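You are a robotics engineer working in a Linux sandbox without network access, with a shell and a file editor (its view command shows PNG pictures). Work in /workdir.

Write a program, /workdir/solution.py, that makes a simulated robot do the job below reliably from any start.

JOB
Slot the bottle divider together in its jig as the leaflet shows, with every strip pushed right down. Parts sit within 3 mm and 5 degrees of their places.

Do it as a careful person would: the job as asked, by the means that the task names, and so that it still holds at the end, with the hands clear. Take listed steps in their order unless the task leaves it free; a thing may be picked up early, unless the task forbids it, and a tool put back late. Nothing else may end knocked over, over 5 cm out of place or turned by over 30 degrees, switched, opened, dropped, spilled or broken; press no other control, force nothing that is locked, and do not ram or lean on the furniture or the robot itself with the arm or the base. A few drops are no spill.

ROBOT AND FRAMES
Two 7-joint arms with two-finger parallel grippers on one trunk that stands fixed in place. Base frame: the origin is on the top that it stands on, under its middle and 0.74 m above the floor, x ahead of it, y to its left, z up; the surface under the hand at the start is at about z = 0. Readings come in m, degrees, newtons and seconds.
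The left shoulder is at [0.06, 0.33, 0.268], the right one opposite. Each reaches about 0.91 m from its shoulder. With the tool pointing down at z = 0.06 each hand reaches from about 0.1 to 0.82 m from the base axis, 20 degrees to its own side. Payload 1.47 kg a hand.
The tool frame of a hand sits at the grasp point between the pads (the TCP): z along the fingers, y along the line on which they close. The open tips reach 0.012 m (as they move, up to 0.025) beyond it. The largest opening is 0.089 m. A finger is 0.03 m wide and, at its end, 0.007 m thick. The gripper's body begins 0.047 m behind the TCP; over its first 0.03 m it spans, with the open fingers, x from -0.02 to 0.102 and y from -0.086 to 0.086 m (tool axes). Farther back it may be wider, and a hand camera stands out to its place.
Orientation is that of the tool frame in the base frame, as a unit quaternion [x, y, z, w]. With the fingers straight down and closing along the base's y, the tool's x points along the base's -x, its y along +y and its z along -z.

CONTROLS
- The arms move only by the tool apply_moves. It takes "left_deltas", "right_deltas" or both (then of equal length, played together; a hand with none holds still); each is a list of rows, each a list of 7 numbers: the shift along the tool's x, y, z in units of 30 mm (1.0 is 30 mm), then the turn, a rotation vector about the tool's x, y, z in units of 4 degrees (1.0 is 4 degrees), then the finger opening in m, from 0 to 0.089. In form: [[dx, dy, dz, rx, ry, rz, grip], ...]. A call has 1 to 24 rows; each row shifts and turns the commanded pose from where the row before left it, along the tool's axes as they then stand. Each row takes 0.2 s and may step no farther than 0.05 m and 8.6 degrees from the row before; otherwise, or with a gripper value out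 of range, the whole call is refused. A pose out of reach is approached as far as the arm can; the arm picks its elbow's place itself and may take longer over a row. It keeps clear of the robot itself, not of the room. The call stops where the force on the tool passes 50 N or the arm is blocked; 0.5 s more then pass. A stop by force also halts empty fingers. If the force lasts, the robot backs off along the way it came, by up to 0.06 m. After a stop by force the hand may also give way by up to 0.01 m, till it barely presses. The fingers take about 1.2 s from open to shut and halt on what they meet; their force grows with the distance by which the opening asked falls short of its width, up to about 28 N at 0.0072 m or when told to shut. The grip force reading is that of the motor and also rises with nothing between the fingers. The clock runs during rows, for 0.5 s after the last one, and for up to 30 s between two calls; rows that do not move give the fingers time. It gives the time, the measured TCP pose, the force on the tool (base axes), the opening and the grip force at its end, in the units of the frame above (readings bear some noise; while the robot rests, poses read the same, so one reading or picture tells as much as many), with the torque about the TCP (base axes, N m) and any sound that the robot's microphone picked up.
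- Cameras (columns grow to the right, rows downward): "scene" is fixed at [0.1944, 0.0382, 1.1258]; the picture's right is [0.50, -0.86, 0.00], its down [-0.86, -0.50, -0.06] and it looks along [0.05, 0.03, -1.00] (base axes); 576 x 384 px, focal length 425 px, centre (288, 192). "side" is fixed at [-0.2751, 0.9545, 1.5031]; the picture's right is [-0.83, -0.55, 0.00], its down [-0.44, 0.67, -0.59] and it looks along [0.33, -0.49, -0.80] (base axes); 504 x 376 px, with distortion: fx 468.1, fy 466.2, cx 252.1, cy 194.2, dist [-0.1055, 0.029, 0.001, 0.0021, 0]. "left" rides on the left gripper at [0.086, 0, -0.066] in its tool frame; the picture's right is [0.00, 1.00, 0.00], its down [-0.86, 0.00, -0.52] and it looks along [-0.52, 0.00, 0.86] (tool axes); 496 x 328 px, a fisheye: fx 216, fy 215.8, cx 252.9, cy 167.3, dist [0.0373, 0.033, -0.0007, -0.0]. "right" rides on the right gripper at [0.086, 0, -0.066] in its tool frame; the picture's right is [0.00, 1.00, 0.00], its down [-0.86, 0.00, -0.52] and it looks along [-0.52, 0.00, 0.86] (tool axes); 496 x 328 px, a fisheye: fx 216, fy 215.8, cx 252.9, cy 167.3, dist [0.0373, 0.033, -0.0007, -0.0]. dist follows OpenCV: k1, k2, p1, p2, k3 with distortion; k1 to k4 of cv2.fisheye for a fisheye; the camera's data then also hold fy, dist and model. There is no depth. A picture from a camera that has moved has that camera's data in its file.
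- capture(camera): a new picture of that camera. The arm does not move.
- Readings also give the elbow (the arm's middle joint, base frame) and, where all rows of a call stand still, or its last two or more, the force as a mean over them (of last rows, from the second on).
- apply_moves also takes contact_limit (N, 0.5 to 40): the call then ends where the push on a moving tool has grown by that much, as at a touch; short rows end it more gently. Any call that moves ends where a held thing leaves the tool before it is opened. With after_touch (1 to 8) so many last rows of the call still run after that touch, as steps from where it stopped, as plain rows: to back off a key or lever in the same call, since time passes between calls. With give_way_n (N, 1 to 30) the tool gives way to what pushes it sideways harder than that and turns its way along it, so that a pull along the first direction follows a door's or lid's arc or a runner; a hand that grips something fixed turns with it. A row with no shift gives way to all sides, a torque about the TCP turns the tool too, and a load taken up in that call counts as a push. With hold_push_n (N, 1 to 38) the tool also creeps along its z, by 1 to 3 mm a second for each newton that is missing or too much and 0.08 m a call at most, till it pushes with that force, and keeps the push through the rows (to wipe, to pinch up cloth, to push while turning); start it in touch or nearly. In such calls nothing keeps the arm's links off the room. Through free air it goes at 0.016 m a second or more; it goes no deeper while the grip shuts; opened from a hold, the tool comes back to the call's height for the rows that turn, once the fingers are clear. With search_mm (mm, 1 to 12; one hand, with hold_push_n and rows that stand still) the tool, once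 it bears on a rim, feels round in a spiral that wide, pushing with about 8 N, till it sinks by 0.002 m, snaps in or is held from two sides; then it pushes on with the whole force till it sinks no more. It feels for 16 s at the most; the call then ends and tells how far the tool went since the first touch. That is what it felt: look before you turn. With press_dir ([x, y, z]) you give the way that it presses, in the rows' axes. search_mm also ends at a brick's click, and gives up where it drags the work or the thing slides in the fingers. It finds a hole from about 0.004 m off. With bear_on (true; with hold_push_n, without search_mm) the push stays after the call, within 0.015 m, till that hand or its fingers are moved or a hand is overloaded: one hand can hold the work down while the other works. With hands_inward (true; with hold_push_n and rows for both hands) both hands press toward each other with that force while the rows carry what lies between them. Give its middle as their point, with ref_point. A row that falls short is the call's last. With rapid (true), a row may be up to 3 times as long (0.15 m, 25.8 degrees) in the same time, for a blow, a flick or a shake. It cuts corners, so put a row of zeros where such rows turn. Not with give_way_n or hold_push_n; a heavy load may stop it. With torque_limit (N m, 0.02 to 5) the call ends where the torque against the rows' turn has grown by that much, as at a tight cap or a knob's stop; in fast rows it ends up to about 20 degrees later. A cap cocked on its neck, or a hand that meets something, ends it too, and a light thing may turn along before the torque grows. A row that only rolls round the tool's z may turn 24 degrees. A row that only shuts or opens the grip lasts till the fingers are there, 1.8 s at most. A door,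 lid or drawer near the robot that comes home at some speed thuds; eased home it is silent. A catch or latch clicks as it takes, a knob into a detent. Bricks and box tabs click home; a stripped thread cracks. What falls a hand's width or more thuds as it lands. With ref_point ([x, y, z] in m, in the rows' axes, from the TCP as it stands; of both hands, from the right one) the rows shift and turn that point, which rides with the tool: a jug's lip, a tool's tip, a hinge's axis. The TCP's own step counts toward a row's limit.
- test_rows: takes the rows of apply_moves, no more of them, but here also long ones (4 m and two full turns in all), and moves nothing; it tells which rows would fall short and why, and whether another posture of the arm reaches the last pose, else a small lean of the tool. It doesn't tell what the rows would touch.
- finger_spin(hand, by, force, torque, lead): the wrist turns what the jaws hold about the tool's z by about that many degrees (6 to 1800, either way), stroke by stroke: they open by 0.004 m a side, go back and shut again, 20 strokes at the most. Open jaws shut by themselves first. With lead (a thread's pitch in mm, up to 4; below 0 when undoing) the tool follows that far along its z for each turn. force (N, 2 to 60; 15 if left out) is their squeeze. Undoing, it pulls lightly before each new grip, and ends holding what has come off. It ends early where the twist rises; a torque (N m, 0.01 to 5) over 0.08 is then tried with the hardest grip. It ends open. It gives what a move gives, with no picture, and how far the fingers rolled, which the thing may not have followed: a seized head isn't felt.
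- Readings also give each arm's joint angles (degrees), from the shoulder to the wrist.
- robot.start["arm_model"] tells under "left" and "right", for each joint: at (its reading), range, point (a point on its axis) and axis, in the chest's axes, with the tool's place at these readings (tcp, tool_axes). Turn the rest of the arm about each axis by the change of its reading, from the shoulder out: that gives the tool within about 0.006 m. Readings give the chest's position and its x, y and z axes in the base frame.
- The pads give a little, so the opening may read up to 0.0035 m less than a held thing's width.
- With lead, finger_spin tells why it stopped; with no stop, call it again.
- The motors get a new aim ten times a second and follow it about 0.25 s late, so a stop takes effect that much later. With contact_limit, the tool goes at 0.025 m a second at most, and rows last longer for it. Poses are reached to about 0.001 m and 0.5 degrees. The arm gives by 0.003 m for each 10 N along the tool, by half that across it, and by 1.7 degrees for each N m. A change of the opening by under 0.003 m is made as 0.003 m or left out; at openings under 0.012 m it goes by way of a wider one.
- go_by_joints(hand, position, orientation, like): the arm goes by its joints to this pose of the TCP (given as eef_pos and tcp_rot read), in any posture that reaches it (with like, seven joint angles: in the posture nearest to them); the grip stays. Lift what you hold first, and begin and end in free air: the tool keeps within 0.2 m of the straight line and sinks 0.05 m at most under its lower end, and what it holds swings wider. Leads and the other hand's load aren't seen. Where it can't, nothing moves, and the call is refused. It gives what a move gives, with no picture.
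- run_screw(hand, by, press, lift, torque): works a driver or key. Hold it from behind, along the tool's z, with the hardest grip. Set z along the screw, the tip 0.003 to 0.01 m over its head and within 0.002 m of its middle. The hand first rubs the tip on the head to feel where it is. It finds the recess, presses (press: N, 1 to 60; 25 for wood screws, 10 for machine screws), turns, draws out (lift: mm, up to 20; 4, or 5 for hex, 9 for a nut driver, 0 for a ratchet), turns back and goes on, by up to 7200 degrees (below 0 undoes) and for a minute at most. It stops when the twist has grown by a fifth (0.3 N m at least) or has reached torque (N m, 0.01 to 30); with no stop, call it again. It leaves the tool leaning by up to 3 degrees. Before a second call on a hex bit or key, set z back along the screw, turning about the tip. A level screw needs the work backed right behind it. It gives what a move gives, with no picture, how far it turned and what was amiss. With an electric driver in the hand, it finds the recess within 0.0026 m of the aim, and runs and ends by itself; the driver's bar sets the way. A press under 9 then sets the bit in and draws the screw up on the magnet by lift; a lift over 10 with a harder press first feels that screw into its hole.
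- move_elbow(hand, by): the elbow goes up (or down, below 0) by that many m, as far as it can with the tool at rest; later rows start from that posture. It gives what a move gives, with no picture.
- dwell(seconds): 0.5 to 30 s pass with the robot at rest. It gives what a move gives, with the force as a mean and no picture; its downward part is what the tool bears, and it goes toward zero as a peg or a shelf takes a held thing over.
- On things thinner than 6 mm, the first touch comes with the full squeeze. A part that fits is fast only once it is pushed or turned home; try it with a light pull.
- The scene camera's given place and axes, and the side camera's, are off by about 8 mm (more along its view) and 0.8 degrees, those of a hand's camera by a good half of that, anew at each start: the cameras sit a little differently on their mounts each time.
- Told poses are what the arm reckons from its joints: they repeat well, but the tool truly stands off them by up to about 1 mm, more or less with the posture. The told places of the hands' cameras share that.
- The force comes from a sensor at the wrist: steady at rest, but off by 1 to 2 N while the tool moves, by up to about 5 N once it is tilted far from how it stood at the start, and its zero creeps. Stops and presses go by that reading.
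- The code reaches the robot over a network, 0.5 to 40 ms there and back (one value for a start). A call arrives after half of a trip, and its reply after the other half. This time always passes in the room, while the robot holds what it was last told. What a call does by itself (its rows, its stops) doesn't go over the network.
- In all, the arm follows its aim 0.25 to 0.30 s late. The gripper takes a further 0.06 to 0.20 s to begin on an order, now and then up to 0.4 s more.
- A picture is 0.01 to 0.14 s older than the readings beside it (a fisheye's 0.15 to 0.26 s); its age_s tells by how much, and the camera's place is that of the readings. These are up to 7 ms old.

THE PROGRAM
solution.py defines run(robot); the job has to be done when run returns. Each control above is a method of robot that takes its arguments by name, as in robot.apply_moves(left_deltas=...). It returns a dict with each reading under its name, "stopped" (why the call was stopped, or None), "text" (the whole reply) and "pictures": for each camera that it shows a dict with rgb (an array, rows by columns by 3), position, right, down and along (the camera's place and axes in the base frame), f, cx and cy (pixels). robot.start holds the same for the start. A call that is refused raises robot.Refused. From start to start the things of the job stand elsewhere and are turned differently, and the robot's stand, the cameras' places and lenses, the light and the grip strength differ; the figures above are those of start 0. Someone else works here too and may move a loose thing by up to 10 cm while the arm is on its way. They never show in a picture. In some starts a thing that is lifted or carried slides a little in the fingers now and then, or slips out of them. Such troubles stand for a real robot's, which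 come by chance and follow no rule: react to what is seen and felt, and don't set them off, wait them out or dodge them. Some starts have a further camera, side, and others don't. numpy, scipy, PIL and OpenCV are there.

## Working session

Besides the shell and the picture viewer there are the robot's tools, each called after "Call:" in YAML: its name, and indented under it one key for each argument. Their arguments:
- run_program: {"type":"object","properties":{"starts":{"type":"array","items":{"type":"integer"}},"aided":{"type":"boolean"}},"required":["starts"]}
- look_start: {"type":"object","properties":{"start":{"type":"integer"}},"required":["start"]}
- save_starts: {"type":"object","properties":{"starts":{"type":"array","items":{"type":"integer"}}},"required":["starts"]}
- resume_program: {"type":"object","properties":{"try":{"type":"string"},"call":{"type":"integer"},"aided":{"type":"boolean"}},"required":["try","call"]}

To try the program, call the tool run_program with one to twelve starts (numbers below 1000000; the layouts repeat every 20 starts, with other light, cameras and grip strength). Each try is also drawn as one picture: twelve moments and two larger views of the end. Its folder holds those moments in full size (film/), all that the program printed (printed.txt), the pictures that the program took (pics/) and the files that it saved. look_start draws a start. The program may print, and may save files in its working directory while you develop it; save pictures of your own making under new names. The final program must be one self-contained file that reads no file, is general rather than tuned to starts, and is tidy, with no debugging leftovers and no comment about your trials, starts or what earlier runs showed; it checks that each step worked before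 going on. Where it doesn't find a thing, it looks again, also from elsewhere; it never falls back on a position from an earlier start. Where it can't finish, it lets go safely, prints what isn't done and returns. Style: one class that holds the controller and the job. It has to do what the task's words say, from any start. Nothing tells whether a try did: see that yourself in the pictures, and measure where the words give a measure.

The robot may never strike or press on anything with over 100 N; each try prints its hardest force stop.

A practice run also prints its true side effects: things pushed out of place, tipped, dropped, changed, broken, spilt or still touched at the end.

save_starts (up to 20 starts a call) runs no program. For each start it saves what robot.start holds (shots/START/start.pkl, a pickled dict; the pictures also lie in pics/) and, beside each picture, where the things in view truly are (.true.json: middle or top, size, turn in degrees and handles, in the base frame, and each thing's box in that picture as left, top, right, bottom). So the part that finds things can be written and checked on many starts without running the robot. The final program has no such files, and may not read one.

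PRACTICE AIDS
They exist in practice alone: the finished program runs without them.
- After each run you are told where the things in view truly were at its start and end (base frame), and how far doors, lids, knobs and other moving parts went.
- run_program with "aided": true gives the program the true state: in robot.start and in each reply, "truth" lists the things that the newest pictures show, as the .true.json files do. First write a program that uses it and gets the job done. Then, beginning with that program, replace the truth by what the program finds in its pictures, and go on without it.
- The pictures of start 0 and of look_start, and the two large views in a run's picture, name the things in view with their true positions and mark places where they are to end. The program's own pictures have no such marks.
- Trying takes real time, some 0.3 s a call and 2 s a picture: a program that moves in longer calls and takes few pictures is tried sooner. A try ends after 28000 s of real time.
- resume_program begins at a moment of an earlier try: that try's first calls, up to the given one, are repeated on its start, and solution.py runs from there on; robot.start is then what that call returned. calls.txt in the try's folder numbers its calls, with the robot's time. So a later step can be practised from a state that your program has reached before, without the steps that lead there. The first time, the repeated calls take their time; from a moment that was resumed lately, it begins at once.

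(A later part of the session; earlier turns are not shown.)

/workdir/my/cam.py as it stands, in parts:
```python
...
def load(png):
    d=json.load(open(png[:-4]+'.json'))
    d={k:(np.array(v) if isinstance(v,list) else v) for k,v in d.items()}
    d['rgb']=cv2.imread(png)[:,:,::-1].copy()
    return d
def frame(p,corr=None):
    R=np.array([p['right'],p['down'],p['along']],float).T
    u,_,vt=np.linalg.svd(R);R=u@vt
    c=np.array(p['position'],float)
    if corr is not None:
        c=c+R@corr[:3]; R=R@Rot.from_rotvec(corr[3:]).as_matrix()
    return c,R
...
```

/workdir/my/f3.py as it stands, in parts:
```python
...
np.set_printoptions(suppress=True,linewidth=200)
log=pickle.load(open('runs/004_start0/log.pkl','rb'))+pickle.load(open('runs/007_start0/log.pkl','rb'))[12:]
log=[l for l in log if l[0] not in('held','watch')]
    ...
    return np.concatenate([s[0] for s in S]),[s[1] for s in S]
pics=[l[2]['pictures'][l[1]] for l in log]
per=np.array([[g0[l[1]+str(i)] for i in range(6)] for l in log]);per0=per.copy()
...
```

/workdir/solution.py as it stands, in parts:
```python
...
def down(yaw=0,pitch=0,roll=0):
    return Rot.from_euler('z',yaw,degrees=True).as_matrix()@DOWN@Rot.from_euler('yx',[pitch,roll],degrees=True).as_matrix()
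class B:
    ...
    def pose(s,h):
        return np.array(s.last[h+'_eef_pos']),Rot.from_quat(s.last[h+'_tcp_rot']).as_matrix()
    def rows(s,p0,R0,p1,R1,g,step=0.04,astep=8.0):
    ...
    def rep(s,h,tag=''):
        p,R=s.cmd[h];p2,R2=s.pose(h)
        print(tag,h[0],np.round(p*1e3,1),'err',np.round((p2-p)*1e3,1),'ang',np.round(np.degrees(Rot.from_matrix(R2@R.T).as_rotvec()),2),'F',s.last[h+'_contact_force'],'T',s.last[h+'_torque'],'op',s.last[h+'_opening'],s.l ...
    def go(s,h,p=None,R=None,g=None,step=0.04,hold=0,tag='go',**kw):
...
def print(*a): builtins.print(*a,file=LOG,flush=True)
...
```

View /workdir/my/a.png

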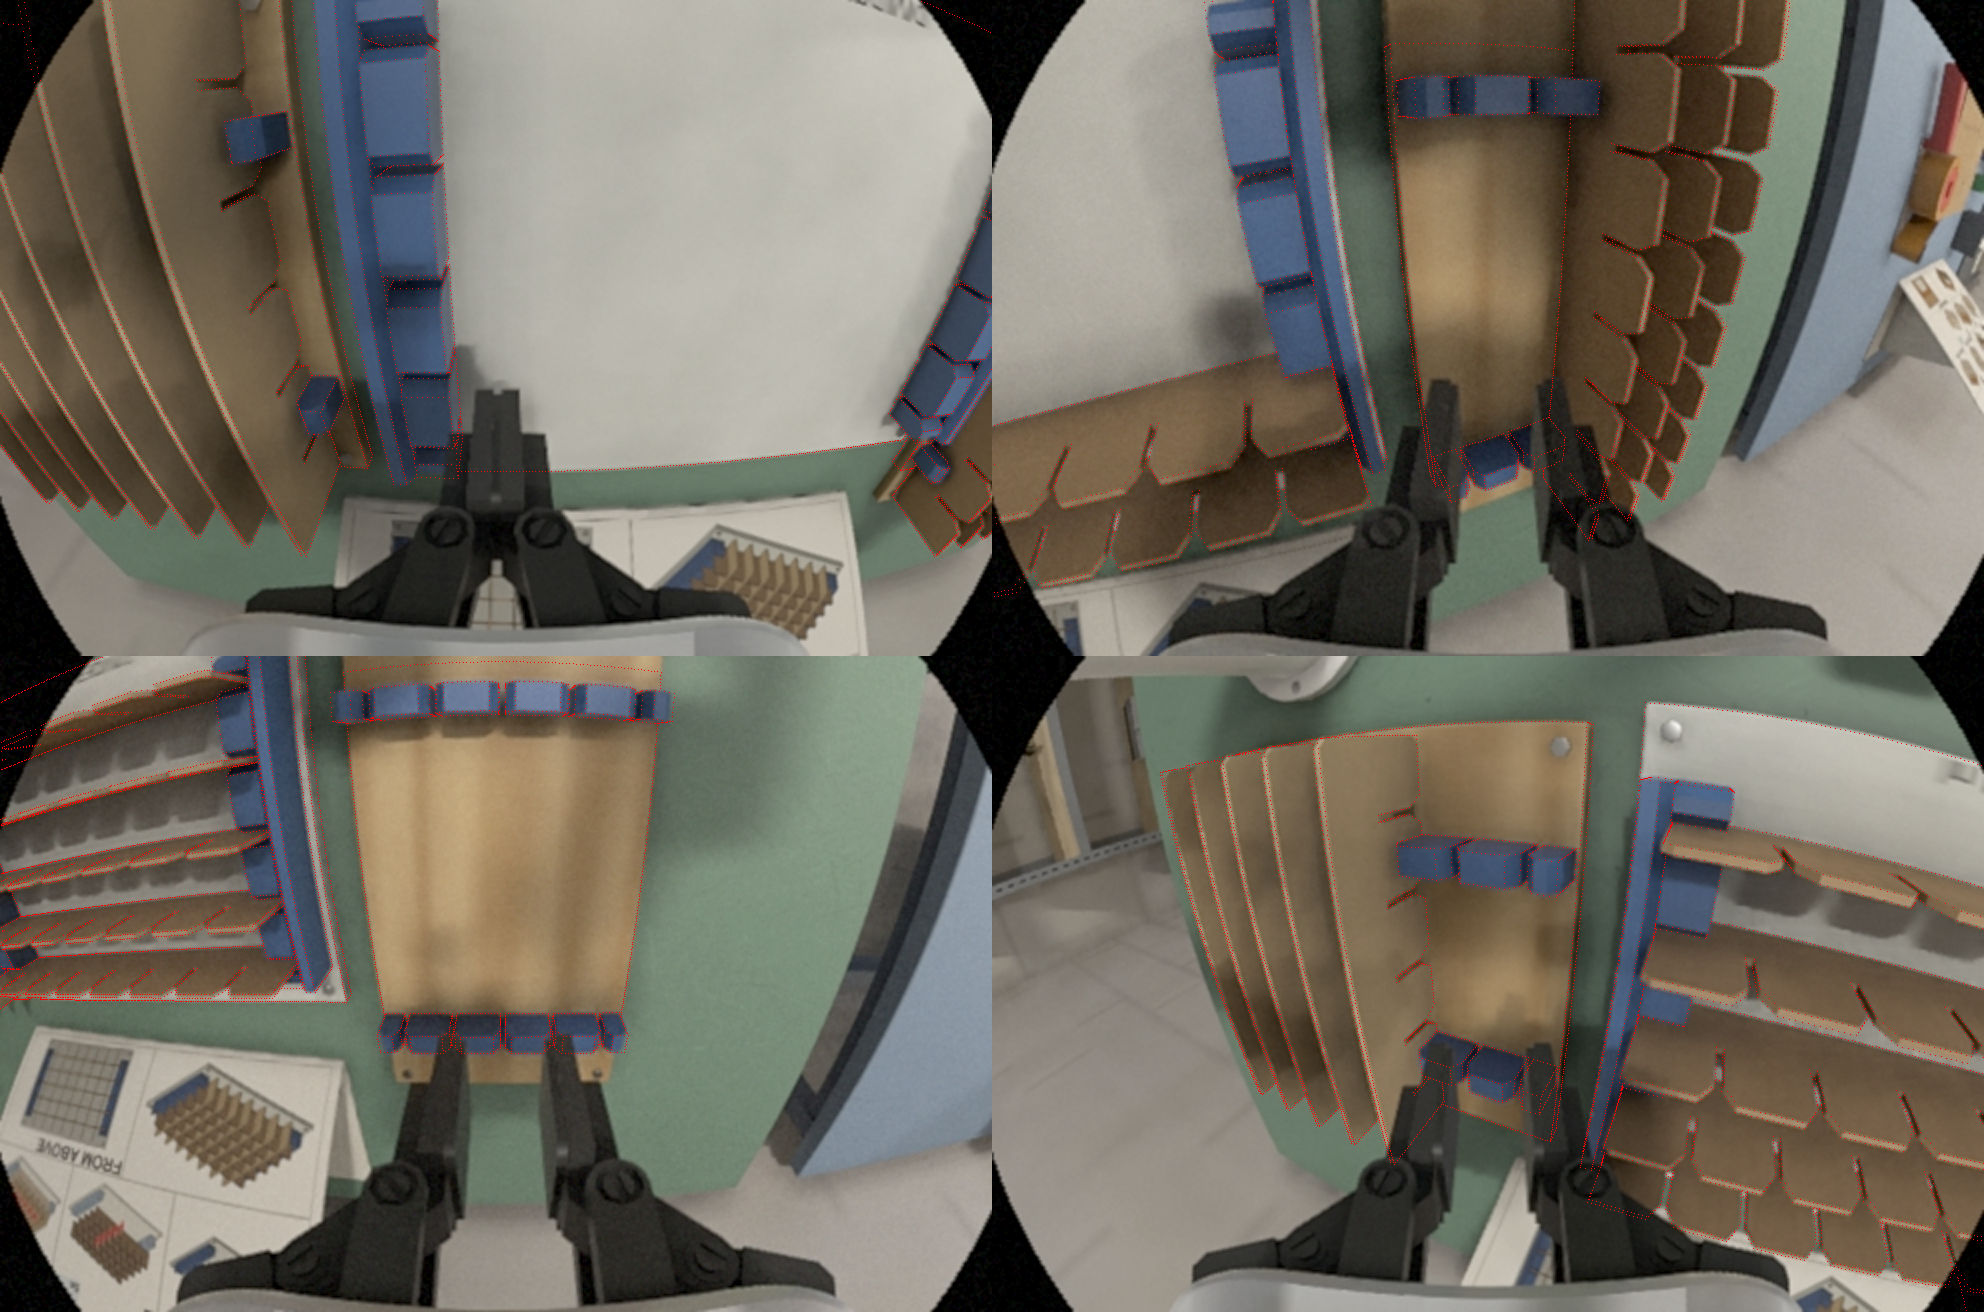

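```bash
cd /workdir
mkdir -p src; cat > src/a_geometry.py <<'E'
"""Slot the bottle divider together in its jig.

The five long strips go into the jig's combs with their slots up, then the seven
short strips go across them with their slots down. Jig, racks and strips are
found by matching their edges in the pictures, which also calibrates the hand
cameras. A strip that slips is searched for, picked up and stood in its rack again.
"""
from functools import lru_cache
from itertools import product
from types import SimpleNamespace

import cv2
import numpy as np
from numpy.linalg import inv, norm
from scipy.ndimage import gaussian_filter1d, maximum_filter
from scipy.spatial import ConvexHull, cKDTree
from scipy.spatial.transform import Rotation

# Sizes of the parts, in m. A strip's frame has x along it and z towards the edge that ends up on top.
PITCH, THICK, HEIGHT, SLOT = 0.045, 0.003, 0.07, 0.0038
DECK = 0.012                     # top of the jig's plate and of the racks' bases
SEAT = DECK + HEIGHT / 2         # middle of a strip that is right down
TOP = DECK + HEIGHT
EDGE_STEP = 0.004                # spacing of the points along a model's edges
DIRECTIONS = 12                  # edge directions told apart in a picture

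HANDS = ('left', 'right')
SIDE = {'left': 1, 'right': -1}
OTHER = {'left': 'right', 'right': 'left'}
GAP = 0.02                       # finger opening that fits between neighbouring strips
GRIP_HEIGHT = 0.023              # TCP above the middle of a strip held by its faces
CARRY_HEIGHT = TOP + 0.025 + HEIGHT / 2
TRAVEL_HEIGHT = 0.2


class Setback(Exception):
    """A step did not work out; the job looks again and retries."""


def pose(x=0.0, y=0.0, z=0.0, roll=0.0, pitch=0.0, yaw=0.0):
    """A 4 x 4 pose from metres and degrees."""
    frame = np.eye(4)
    frame[:3, :3] = Rotation.from_euler('xyz', [roll, pitch, yaw], degrees=True).as_matrix()
    frame[:3, 3] = x, y, z
    return frame


DOWN = pose(pitch=180)           # fingers down, closing along y, camera towards the robot


def from_vector(vector):
    """A pose from a shift and a rotation vector."""
    frame = np.eye(4)
    frame[:3, :3] = Rotation.from_rotvec(vector[3:]).as_matrix()
    frame[:3, 3] = vector[:3]
    return frame


def between(first, second):
    """Shift and rotation vector that lead from one pose to another, in the first one's axes."""
    frame = inv(first) @ second
    return np.r_[frame[:3, 3], Rotation.from_matrix(frame[:3, :3]).as_rotvec()]


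def moved(frame, points):
    return points @ frame[:3, :3].T + frame[:3, 3]


def at_height(frame, height):
    return pose(z=height - frame[2, 3]) @ frame


def heading(frame):
    return np.degrees(np.arctan2(frame[1, 0], frame[0, 0]))


def spread(shifts, turns):
    """Tolerances along and about three axes, from mm and degrees."""
    return np.r_[np.broadcast_to(shifts, 3) * 1e-3, np.radians(np.broadcast_to(turns, 3))]


def centred(count, pitch):
    return (np.arange(count) - (count - 1) / 2) * pitch


def grid(*axes):
    return np.stack(np.meshgrid(*axes, indexing='ij'), -1)


def prism(outline, axis, low, high, pieces=None):
    """Edges and convex solids of an outline drawn out along an axis."""
    def rims(polygon):
        return [np.insert(np.array(polygon, float), axis, level, axis=1) for level in (low, high)]

    near, far = rims(outline)
    edges = [*zip(near, np.roll(near, 1, 0)), *zip(far, np.roll(far, 1, 0)), *zip(near, far)]
    return edges, [np.vstack(rims(piece)) for piece in pieces or [outline]]


def box(xs, ys, zs):
    return prism([(xs[0], ys[0]), (xs[1], ys[0]), (xs[1], ys[1]), (xs[0], ys[1])], 2, *zs)


def comb(slots, end, levels, chamfer, axis, low, high):
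    """A row of chamfered slots; levels are those of its back, the slots' roots and the teeth's tips."""
    back, root, tip = levels
    shoulder = tip - np.sign(tip - root) * chamfer[1]

    def flank(slot, side):
        wall = slot + side * SLOT / 2
        return [(wall, root), (wall, shoulder), (wall + side * chamfer[0], tip)]

    rising = [[(-end, root), (-end, tip)]] + [flank(slot, 1) for slot in slots]
    falling = [flank(slot, -1)[::-1] for slot in slots] + [[(end, tip), (end, root)]]
    pieces = [up + down for up, down in zip(rising, falling)]
    outline = [(-end, back)] + sum(pieces, [])[1:-1] + [(end, back)]
    if back != root:
        pieces.append([(-end, back), (-end, root), (end, root), (end, back)])
    return prism(outline, axis, low, high, pieces)


def make_shape(parts):
    """Points and tangents along the parts' edges, and the planes that bound their solids."""
    points, tangents, planes = [], [], []
    for edges, solids in parts:
        for start, end in edges:
            length = norm(end - start)
            count = int(length / EDGE_STEP + 0.2)
            points += [start + (end - start) * (i + 0.5) / count for i in range(count)]
            tangents += [(end - start) / length] * count
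        for corners in solids:
            planes.append(np.resize(np.unique(ConvexHull(corners).equations.round(7), axis=0), (8, 4)))
    points = np.array(points)
    return SimpleNamespace(points=points, tangents=np.array(tangents), planes=np.array(planes),
                           low=points.min(0), high=points.max(0))


def make_body(shape, frame, **more):
    return SimpleNamespace(shape=shape, pose=frame, **more)


def jig_shape():
    parts = [box((-0.1395, 0.1395), (-0.1925, 0.1925), (0, DECK))]
    wall = np.array([(0.1755, DECK), (0.1755, 0.042), (0.1805, 0.049), (0.1875, 0.049), (0.1875, DECK)])
    for side in (-1, 1):
        parts.append(comb(centred(5, PITCH), 0.1075, (DECK, DECK, 0.044), (0.005, 0.007),
                          1, side * 0.1536, side * 0.1755))
        parts.append(prism(wall * (side, 1), 0, -0.1075, 0.1075))
    return make_shape(parts)


def rack_shape(slots, length, comb_at):
    half = slots[-1] + 0.0195
    parts = [box((-length / 2 - 0.005, length / 2 + 0.005), (-half, half), (0, DECK))]
    for middle in (-comb_at, comb_at):
        parts.append(comb(slots, half - 0.0017, (DECK, DECK, 0.042), (0.005, 0.007),
                          0, middle - 0.008, middle + 0.008))
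    return make_shape(parts)


def strip_shape(length, slot_count, slots_up):
    levels = np.array([-HEIGHT / 2, -0.0006, HEIGHT / 2]) * (1 if slots_up else -1)
    return make_shape([comb(centred(slot_count, PITCH), length / 2, levels, (0.006, 0.01),
                            1, -THICK / 2, THICK / 2)])


def finger_reach(opening):
    """How far the finger tips stand beyond the TCP; they swing on links."""
    return np.sqrt(0.055 ** 2 - (opening / 2 - 0.009) ** 2) - 0.0299


@lru_cache(maxsize=None)
def gripper_shape(opening):
    """Fingers, links, body, wrist and camera in the tool frame."""
    inner, tip = opening / 2, finger_reach(opening)
    parts = [box((-0.037, 0.037), (-0.053, 0.053), (-0.19, -0.046)),
             box((-0.06, 0.06), (-0.06, 0.06), (-0.3, -0.15)),
             box((-0.057, -0.037), (-0.02, 0.02), (-0.12, -0.075)),
             box((0.068, 0.104), (-0.018, 0.018), (-0.1, -0.054))]
    links = np.array([(0, -0.038), (0.014, -0.038), (0.05, -0.058), (0.042, -0.085), (0, -0.085)]) + (inner, tip)
    for side in (-1, 1):
        parts.append(box((-0.016, 0.016), (side * inner, side * (inner + 0.007)), (tip - 0.038, tip)))
        parts.append(box((-0.012, 0.012), (side * inner, side * (inner + 0.0125)), (tip - 0.038, tip - 0.008)))
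        parts.append(prism(links * (side, 1), 0, -0.017, 0.017))
    return make_shape(parts)


def hidden(eye, points, bodies):
    """Which points the bodies hide from the eye."""
    covered = np.zeros(len(points), bool)
    for body in bodies:
        to_body = inv(body.pose)
        origin, ends = moved(to_body, eye), moved(to_body, points)
        rays = ends - origin + 1e-12
        low, high = (body.shape.low - origin) / rays, (body.shape.high - origin) / rays
        near = np.minimum(low, high).max(1).clip(0, None) < np.maximum(low, high).min(1).clip(None, 1)
        near = np.flatnonzero(near & ~covered)
        for planes in body.shape.planes:
            first = planes[:, :3] @ origin + planes[:, 3] + 2e-4
            if first.max() > 0 and len(near):
                last = ends[near] @ planes[:, :3].T + planes[:, 3] + 2e-4
                crossing = first / (first - last + 1e-12)
                enter = np.where(first > 0, np.where(last > 0, 2, crossing), 0).max(1)
                leave = np.where((first <= 0) & (last > 0), crossing, 1).min(1)
                covered[near[enter < leave]] = True
    return covered


def distance(points, body, limit):
    """Least distance from the points to the body's solids, below zero inside; at most limit."""
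    local = moved(inv(body.pose), points)
    local = local[((local > body.shape.low - limit) & (local < body.shape.high + limit)).all(1)]
    if not len(local):
        return limit
    planes = body.shape.planes
    return min(limit, (planes[..., :3] @ local.T + planes[..., 3:]).max(1).min())


def clearance(body, others, limit=0.01):
    """Least distance from a body to the others and to the bench; at most limit."""
    points = moved(body.pose, body.shape.points)
    gaps = [limit, points[:, 2].min()]
    for other in others:
        gaps += [distance(points, other, limit), distance(moved(other.pose, other.shape.points), body, limit)]
    return min(gaps)


E
cat > src/b_vision.py <<'E'
def make_view(picture, mount, gripper=None):
    """A picture with its camera; mount and tweak correct the place that the camera is told to have."""
    told = np.eye(4)
    axes = np.array([picture['right'], picture['down'], picture['along']], float).T
    told[:3, :3] = Rotation.from_matrix(axes).as_matrix()
    told[:3, 3] = picture['position']
    return SimpleNamespace(picture=picture, image=picture['rgb'].astype(np.float32), told=told, mount=mount,
                           tweak=SimpleNamespace(pose=np.eye(4)), masks=[gripper] if gripper else [])


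def eye_of(view):
    return view.told @ view.mount.pose @ view.tweak.pose


def to_pixels(view, local):
    """Pixels of points given in the camera's frame."""
    lens = view.picture
    x, y, z = local[..., 0], local[..., 1], local[..., 2]
    if lens.get('model') == 'fisheye':
        radius = np.sqrt(x * x + y * y) + 1e-9
        angle = np.arctan2(radius, z)
        square, k = angle * angle, lens['dist']
        scale = angle * (1 + square * (k[0] + square * (k[1] + square * (k[2] + square * k[3])))) / radius
    else:
        depth = np.maximum(z, 1e-3)
        square, k = np.minimum((x * x + y * y) / depth ** 2, 2), lens.get('dist', (0, 0))
        scale = (1 + square * (k[0] + square * k[1])) / depth
    return np.stack([lens['cx'] + lens['f'] * x * scale, lens['cy'] + lens.get('fy', lens['f']) * y * scale], -1)


def project(view, points):
    return to_pixels(view, moved(inv(eye_of(view)), points))


def in_picture(view, pixels):
    rows, columns = view.image.shape[:2]
    x, y = pixels[..., 0], pixels[..., 1]
    inside = (x > 3) & (x < columns - 4) & (y > 3) & (y < rows - 4)
    if view.picture.get('model') == 'fisheye':
        inside &= np.hypot(x - view.picture['cx'], y - view.picture['cy']) < 0.51 * columns
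    return inside


def look_up(view, table, pixels, *layer):
    """Values of a picture-sized table at the pixels; zero outside the picture."""
    inside = in_picture(view, pixels)
    x, y = (np.where(inside, pixels[..., i] + 0.5, 0).astype(np.intp) for i in (0, 1))
    return table[(*layer, y, x)] * inside


def colour_masks(view):
    """Where the picture shows the combs' blue, the strips' brown and the plate's white."""
    red, green, blue = cv2.GaussianBlur(view.image, (0, 0), 0.8).transpose(2, 0, 1) + 4
    is_blue = (blue > 1.3 * red) & (blue > 1.15 * green)
    is_brown = (red > 1.3 * blue) & (red > 1.07 * green)
    is_white = (np.maximum(green, blue) < 1.12 * red) & ~is_brown & (green > 70)
    return SimpleNamespace(blue=is_blue, brown=is_brown, white=is_white)


def direction_of(steps):
    return np.round(np.arctan2(steps[..., 1], steps[..., 0]) / np.pi * DIRECTIONS).astype(np.intp) % DIRECTIONS


def edge_pixels(view):
    """One mask for each direction, of the thinned edges that run about that way."""
    image = cv2.GaussianBlur(np.log(view.image + 25), (0, 0), 0.7)
    dx, dy = cv2.Scharr(image, -1, 1, 0) / 32, cv2.Scharr(image, -1, 0, 1) / 32
    xx, yy, xy = (cv2.GaussianBlur(part.sum(2), (0, 0), 0.6) for part in (dx * dx, dy * dy, dx * dy))
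    strength = np.sqrt(np.hypot(xx - yy, 2 * xy))
    across = np.arctan2(2 * xy, xx - yy) / 2
    y, x = np.indices(strength.shape, np.float32)
    ridge = strength > max(0.022, 2.5 * np.percentile(strength[view.image.sum(2) > 60], 30))
    for side in (-1, 1):
        ridge &= strength >= cv2.remap(strength, x + side * np.cos(across), y + side * np.sin(across), cv2.INTER_LINEAR)
    runs = (across / np.pi + 0.5) * DIRECTIONS
    return np.array([ridge & (np.abs((runs - way + DIRECTIONS / 2) % DIRECTIONS - DIRECTIONS / 2) < 1.1)
                     for way in range(DIRECTIONS)])


def nearness(edges, blur):
    """For each direction, a table that is 1 on those edges and fades within blur pixels."""
    gaps = [cv2.distanceTransform((~mask).astype(np.uint8), cv2.DIST_L2, 3) for mask in edges]
    return np.exp(-0.5 * (np.minimum(gaps, 5 * blur) / blur) ** 2).astype(np.float32)


def support(view, table, points, tangents):
    """The table's values for edge points, each in the direction that it has in the picture."""
    to_eye = inv(eye_of(view)).astype(np.float32)
    local = moved(to_eye, points.astype(np.float32))
    pixels = to_pixels(view, local)
    steps = to_pixels(view, local + EDGE_STEP * tangents.astype(np.float32) @ to_eye[:3, :3].T) - pixels
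    return look_up(view, table, pixels, direction_of(steps))


def support_of_poses(view, table, points, tangents, frames):
    """Mean support for a set of edge points in each of many poses."""
    means = []
    for batch in np.array_split(frames, len(frames) * len(points) // 200000 + 1):
        turns = batch[:, :3, :3].transpose(0, 2, 1)
        means.append(support(view, table, points @ turns + batch[:, None, :3, 3], tangents @ turns).mean(1))
    return np.concatenate(means)


def visible_edges(view, body, scene):
    """The body's edge points that the view shows: their numbers, pixels and steps along the edge."""
    points = moved(body.pose, body.shape.points)
    pixels = project(view, points)
    steps = project(view, points + EDGE_STEP * body.shape.tangents @ body.pose[:3, :3].T) - pixels
    index = np.flatnonzero(in_picture(view, pixels) & (norm(steps, axis=1) > 1))
    index = index[~hidden(eye_of(view)[:3, 3], points[index], scene + view.masks)]
    return index, pixels[index], steps[index]


def unexplained(view, edges, scene):
    """The edges that remain when those of the scene's bodies are taken away."""
    known = np.zeros(edges.shape, np.uint8)
    for body in scene:
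        _, pixels, steps = visible_edges(view, body, scene)
        strokes = np.round(np.stack([pixels - 0.6 * steps, pixels + 0.6 * steps], 1) * 16).astype(np.int32)
        ways = direction_of(steps)
        for way in range(DIRECTIONS):
            alike = (ways - way + 1) % DIRECTIONS < 3
            cv2.polylines(known[way], list(strokes[alike]), False, 1, 2, shift=4)
    return edges & (known == 0)


def match_edges(view, body, scene, radius):
    """Pairs the body's visible edge points with the colour steps within radius pixels of them."""
    index, pixels, steps = visible_edges(view, body, scene)
    if len(index) < 5:
        return None
    along = steps / norm(steps, axis=1, keepdims=True)
    across = along[:, ::-1] * (1, -1)
    offsets = np.arange(-radius - 2, radius + 2.1, 0.5)
    profile = 0
    for shift in (-1, 0, 1):
        spots = ((pixels + shift * along)[:, None] + offsets[:, None] * across[:, None]).astype(np.float32)
        profile = profile + cv2.remap(view.image, spots[..., 0], spots[..., 1], cv2.INTER_LINEAR) / 3
    slope = 2 * norm(gaussian_filter1d(profile, 1.0, axis=1, order=1), axis=2)
    before, here, after, offsets = slope[:, 2:-4], slope[:, 3:-3], slope[:, 4:-2], offsets[3:-3]
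    peaks = here * ((here >= before) & (here >= after)) * (1 - 0.6 * (offsets / (radius + 0.5)) ** 2)
    best = np.arange(len(index)), peaks.argmax(1)
    before, here, after = before[best], here[best], after[best]
    found = offsets[best[1]] + 0.25 * (before - after) / np.minimum(before - 2 * here + after, -1e-6)
    weight = np.minimum(here / 20, 1) ** 2 * (peaks[best] > 3)

    # An edge that has another one close beside it is measured less exactly.
    first, second = cKDTree(pixels).query_pairs(3.0, output_type='ndarray').T
    apart = np.abs(((pixels[first] - pixels[second]) * across[first]).sum(1))
    beside = (apart > 0.5) & (np.abs((along[first] * along[second]).sum(1)) > 0.8)
    weight[np.union1d(first[beside], second[beside])] *= 0.2
    return SimpleNamespace(view=view, body=body, points=body.shape.points[index], across=across, weight=weight,
                           pixels=pixels + found[:, None] * across)


def linearise(match):
    """A match's misfits in pixels, and how they change as the body or the camera moves."""
    to_eye = inv(eye_of(match.view)) @ match.body.pose
    local = moved(to_eye, match.points)

    def misfit(points):
        return ((to_pixels(match.view, points) - match.pixels) * match.across).sum(1)

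    errors = misfit(local)
    slope = np.stack([misfit(local + 1e-5 * axis) - errors for axis in np.eye(3)], 1) / 1e-5
    body_slope = slope @ to_eye[:3, :3]
    return errors, np.c_[body_slope, np.cross(match.points, body_slope)], -np.c_[slope, np.cross(local, slope)]


def fit(views, bodies, scene, free, radii):
    """Lays the bodies' edges on those in the views.

    free lists (thing, tolerances): bodies, camera mounts or views' tweaks whose pose may change.
    """
    anchors = [thing.pose.copy() for thing, _ in free]
    places = {id(thing): slice(6 * i, 6 * i + 6) for i, (thing, _) in enumerate(free)}
    stiffness = np.concatenate([tolerances for _, tolerances in free]) ** -2.0
    for radius in radii:
        matches = [match for view in views for body in bodies if (match := match_edges(view, body, scene, radius))]
        for _ in range(4):
            normal = np.diag(stiffness)
            pull = -stiffness * np.concatenate([between(old, thing.pose) for old, (thing, _) in zip(anchors, free)])
            for match in matches:
                errors, by_body, by_eye = linearise(match)
                weight = match.weight / (1 + (errors / max(0.35, radius / 4)) ** 2)
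                terms = [(places[id(thing)], slopes) for thing, slopes in
                         ((match.body, by_body), (match.view.mount, by_eye), (match.view.tweak, by_eye))
                         if id(thing) in places]
                for place, slopes in terms:
                    pull[place] -= slopes.T @ (weight * errors)
                    for other_place, other_slopes in terms:
                        normal[place, other_place] += slopes.T @ (other_slopes * weight[:, None])
            change = np.linalg.solve(normal, pull)
            for thing, _ in free:
                thing.pose = thing.pose @ from_vector(change[places[id(thing)]])


def agreement(views, body, scene):
    """The share of the body's visible edge points that lie on edges in the pictures, and their number."""
    hits = []
    for view in views:
        if not hasattr(view, 'on_edge'):
            view.on_edge = nearness(edge_pixels(view), 1.3) > 0.4
        _, pixels, steps = visible_edges(view, body, scene)
        hits += list(look_up(view, view.on_edge, pixels, direction_of(steps)))
    return np.sum(hits) / max(len(hits), 1), len(hits)


E
cat > my/t1.py <<'E'
import sys,time,pickle
exec(open('src/a_geometry.py').read()+open('src/b_vision.py').read())
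np.set_printoptions(suppress=True,linewidth=200,precision=2)
log=pickle.load(open('runs/004_start0/log.pkl','rb'))
mounts={h:SimpleNamespace(pose=np.eye(4)) for h in HANDS}
def V(l):
    _,h,r,last=l;T=np.eye(4);T[:3,:3]=Rotation.from_quat(last[h+'_tcp_rot']).as_matrix();T[:3,3]=last[h+'_eef_pos']
    return make_view(r['pictures'][h],mounts[h],make_body(gripper_shape(round(last[h+'_opening'],3)),T))
views=[V(log[i]) for i in(0,1,3,5,13,14,15,17)]
jig=make_body(jig_shape(),pose(0.284,0.066,0,yaw=1))
scene=[jig]
t=time.time()
fit(views,[jig],scene,[(jig,spread((20,20,.01),(.001,.001,5)))]+[(m,spread(6,.6)) for m in mounts.values()],(10,8,6,4,3))
print(time.time()-t,between(np.eye(4),jig.pose)*1e3,[between(np.eye(4),m.pose)*1e3 for m in mounts.values()],agreement(views,jig,scene))
fit(views,[jig],scene,[(jig,spread((20,20,.01),(.001,.001,5)))]+[(m,spread(6,.6)) for m in mounts.values()]+[(v.tweak,spread(.4,.06)) for v in views],(2,1.5))
print(time.time()-t,between(np.eye(4),jig.pose)*1e3,[between(np.eye(4),m.pose)*1e3 for m in mounts.values()],agreement(views,jig,scene))
for v in views:print(between(np.eye(4),v.tweak.pose)*1e3,agreement([v],jig,scene))
import colorsys
ims=[]
for v in (views[1],views[6]):
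    e=edge_pixels(v);im=(v.image[:,:,::-1]*0.6).astype(np.uint8);im[e.any(0)]=(0,255,255);im[unexplained(v,e,scene).any(0)]=(0,0,255);ims.append(cv2.resize(im,None,fx=1.8,fy=1.8,interpolation=0))
cv2.imwrite('my/a.png',np.hstack(ims))
E
export OMP_NUM_THREADS=1; python3 my/t1.py
```

```text
0.5183906555175781 [279.94  70.56  -0.     0.    -0.    27.83] [array([ -0.73,   3.31,   3.29,  -6.99,  19.96, -20.42]), array([  1.35,  -1.56,  -5.94,  -5.88,  15.21, -22.85])] (np.float64(0.7872309692329915), 6923)
1.2770237922668457 [279.89  70.49  -0.     0.    -0.    28.97] [array([ -0.81,   3.32,   3.14,  -6.66,  20.59, -21.58]), array([  1.98,  -1.45,  -6.  ,  -5.56,  13.72, -24.64])] (np.float64(0.7895649660355543), 6919)
[ 0.22  0.02  0.05 -0.05  0.55 -0.14] (np.float64(0.7790697674418605), 1204)
[-0.09 -0.1   0.21  0.39 -0.45  0.1 ] (np.float64(0.8489208633093526), 1112)
[-0.13 -0.04 -0.2  -0.02 -0.18  0.03] (np.float64(0.7928870292887029), 478)
[ 0.    0.12 -0.07 -0.32  0.07 -0.01] (np.float64(0.7076700434153401), 691)
[-0.02  0.14  0.04 -0.47 -0.23  0.33] (np.float64(0.7620253164556962), 1185)
[-0.05 -0.14  0.21 -0.5  -0.35  0.09] (np.float64(0.824165915238954), 1109)
[-0.01  0.02 -0.1   0.72  0.31 -0.11] (np.float64(0.8185745140388769), 463)
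[ 0.08 -0.02 -0.15  0.26  0.27 -0.31] (np.float64(0.7636632200886263), 677)
```

View /workdir/my/a.png

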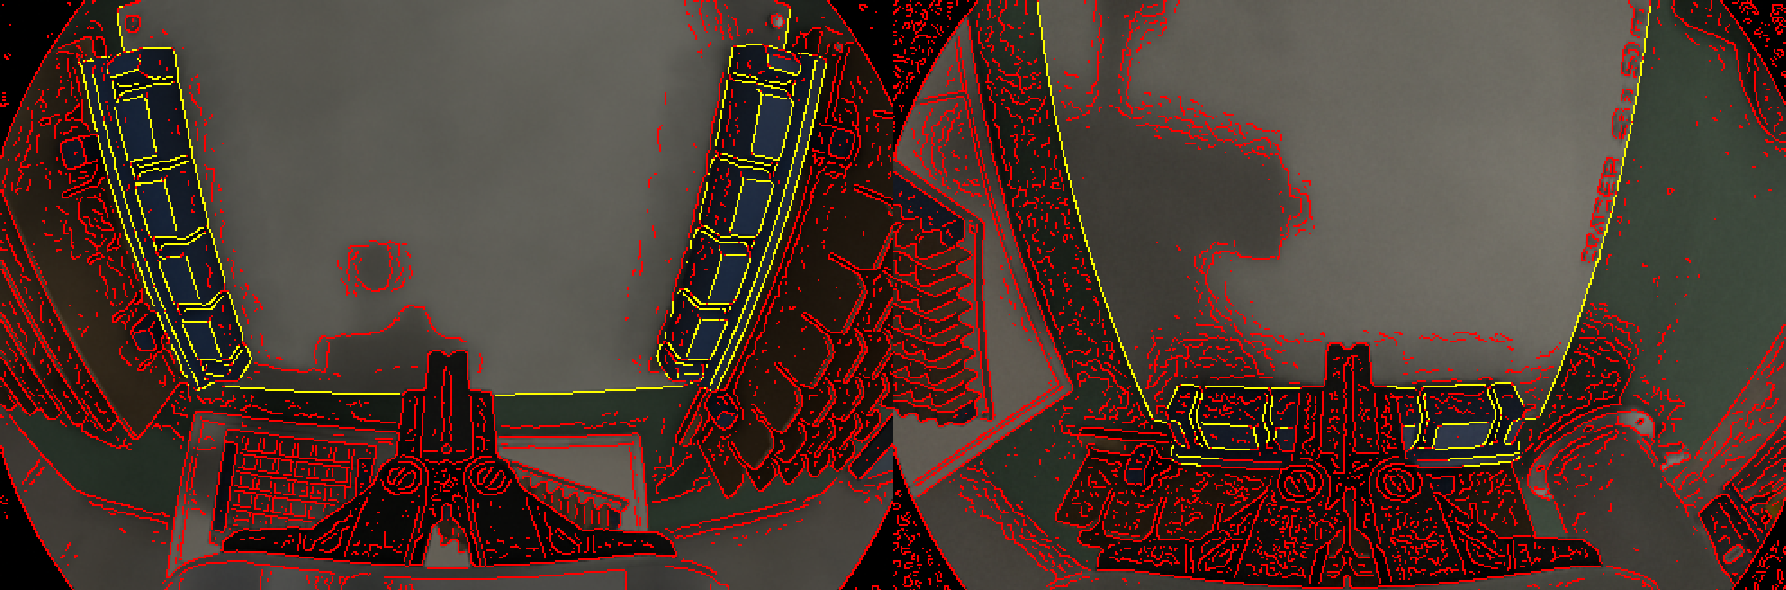

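```bash
cd /workdir && ls && wc -l src/* my/*
```

```text
my
pics
runs
shots
solution.py
src
start0
    227 src/a_geometry.py
    208 src/b_vision.py
   1690 my/a.png
  10011 my/b.png
     44 my/base.py
  12795 my/c.png
     33 my/cam.py
     23 my/e1.py
     25 my/e2.py
     53 my/e3.py
     53 my/e4.py
     45 my/e5.py
     37 my/f1.py
     48 my/f2.py
     81 my/f3.py
     89 my/fit.py
     35 my/g.pkl
     13 my/g1.py
      3 my/g2.py
     43 my/g3.pkl
     12 my/mont.py
     38 my/o0.txt
     38 my/o05.txt
     25 my/o1.py
     10 my/o2.py
     22 my/t1.py
  25701 total
```

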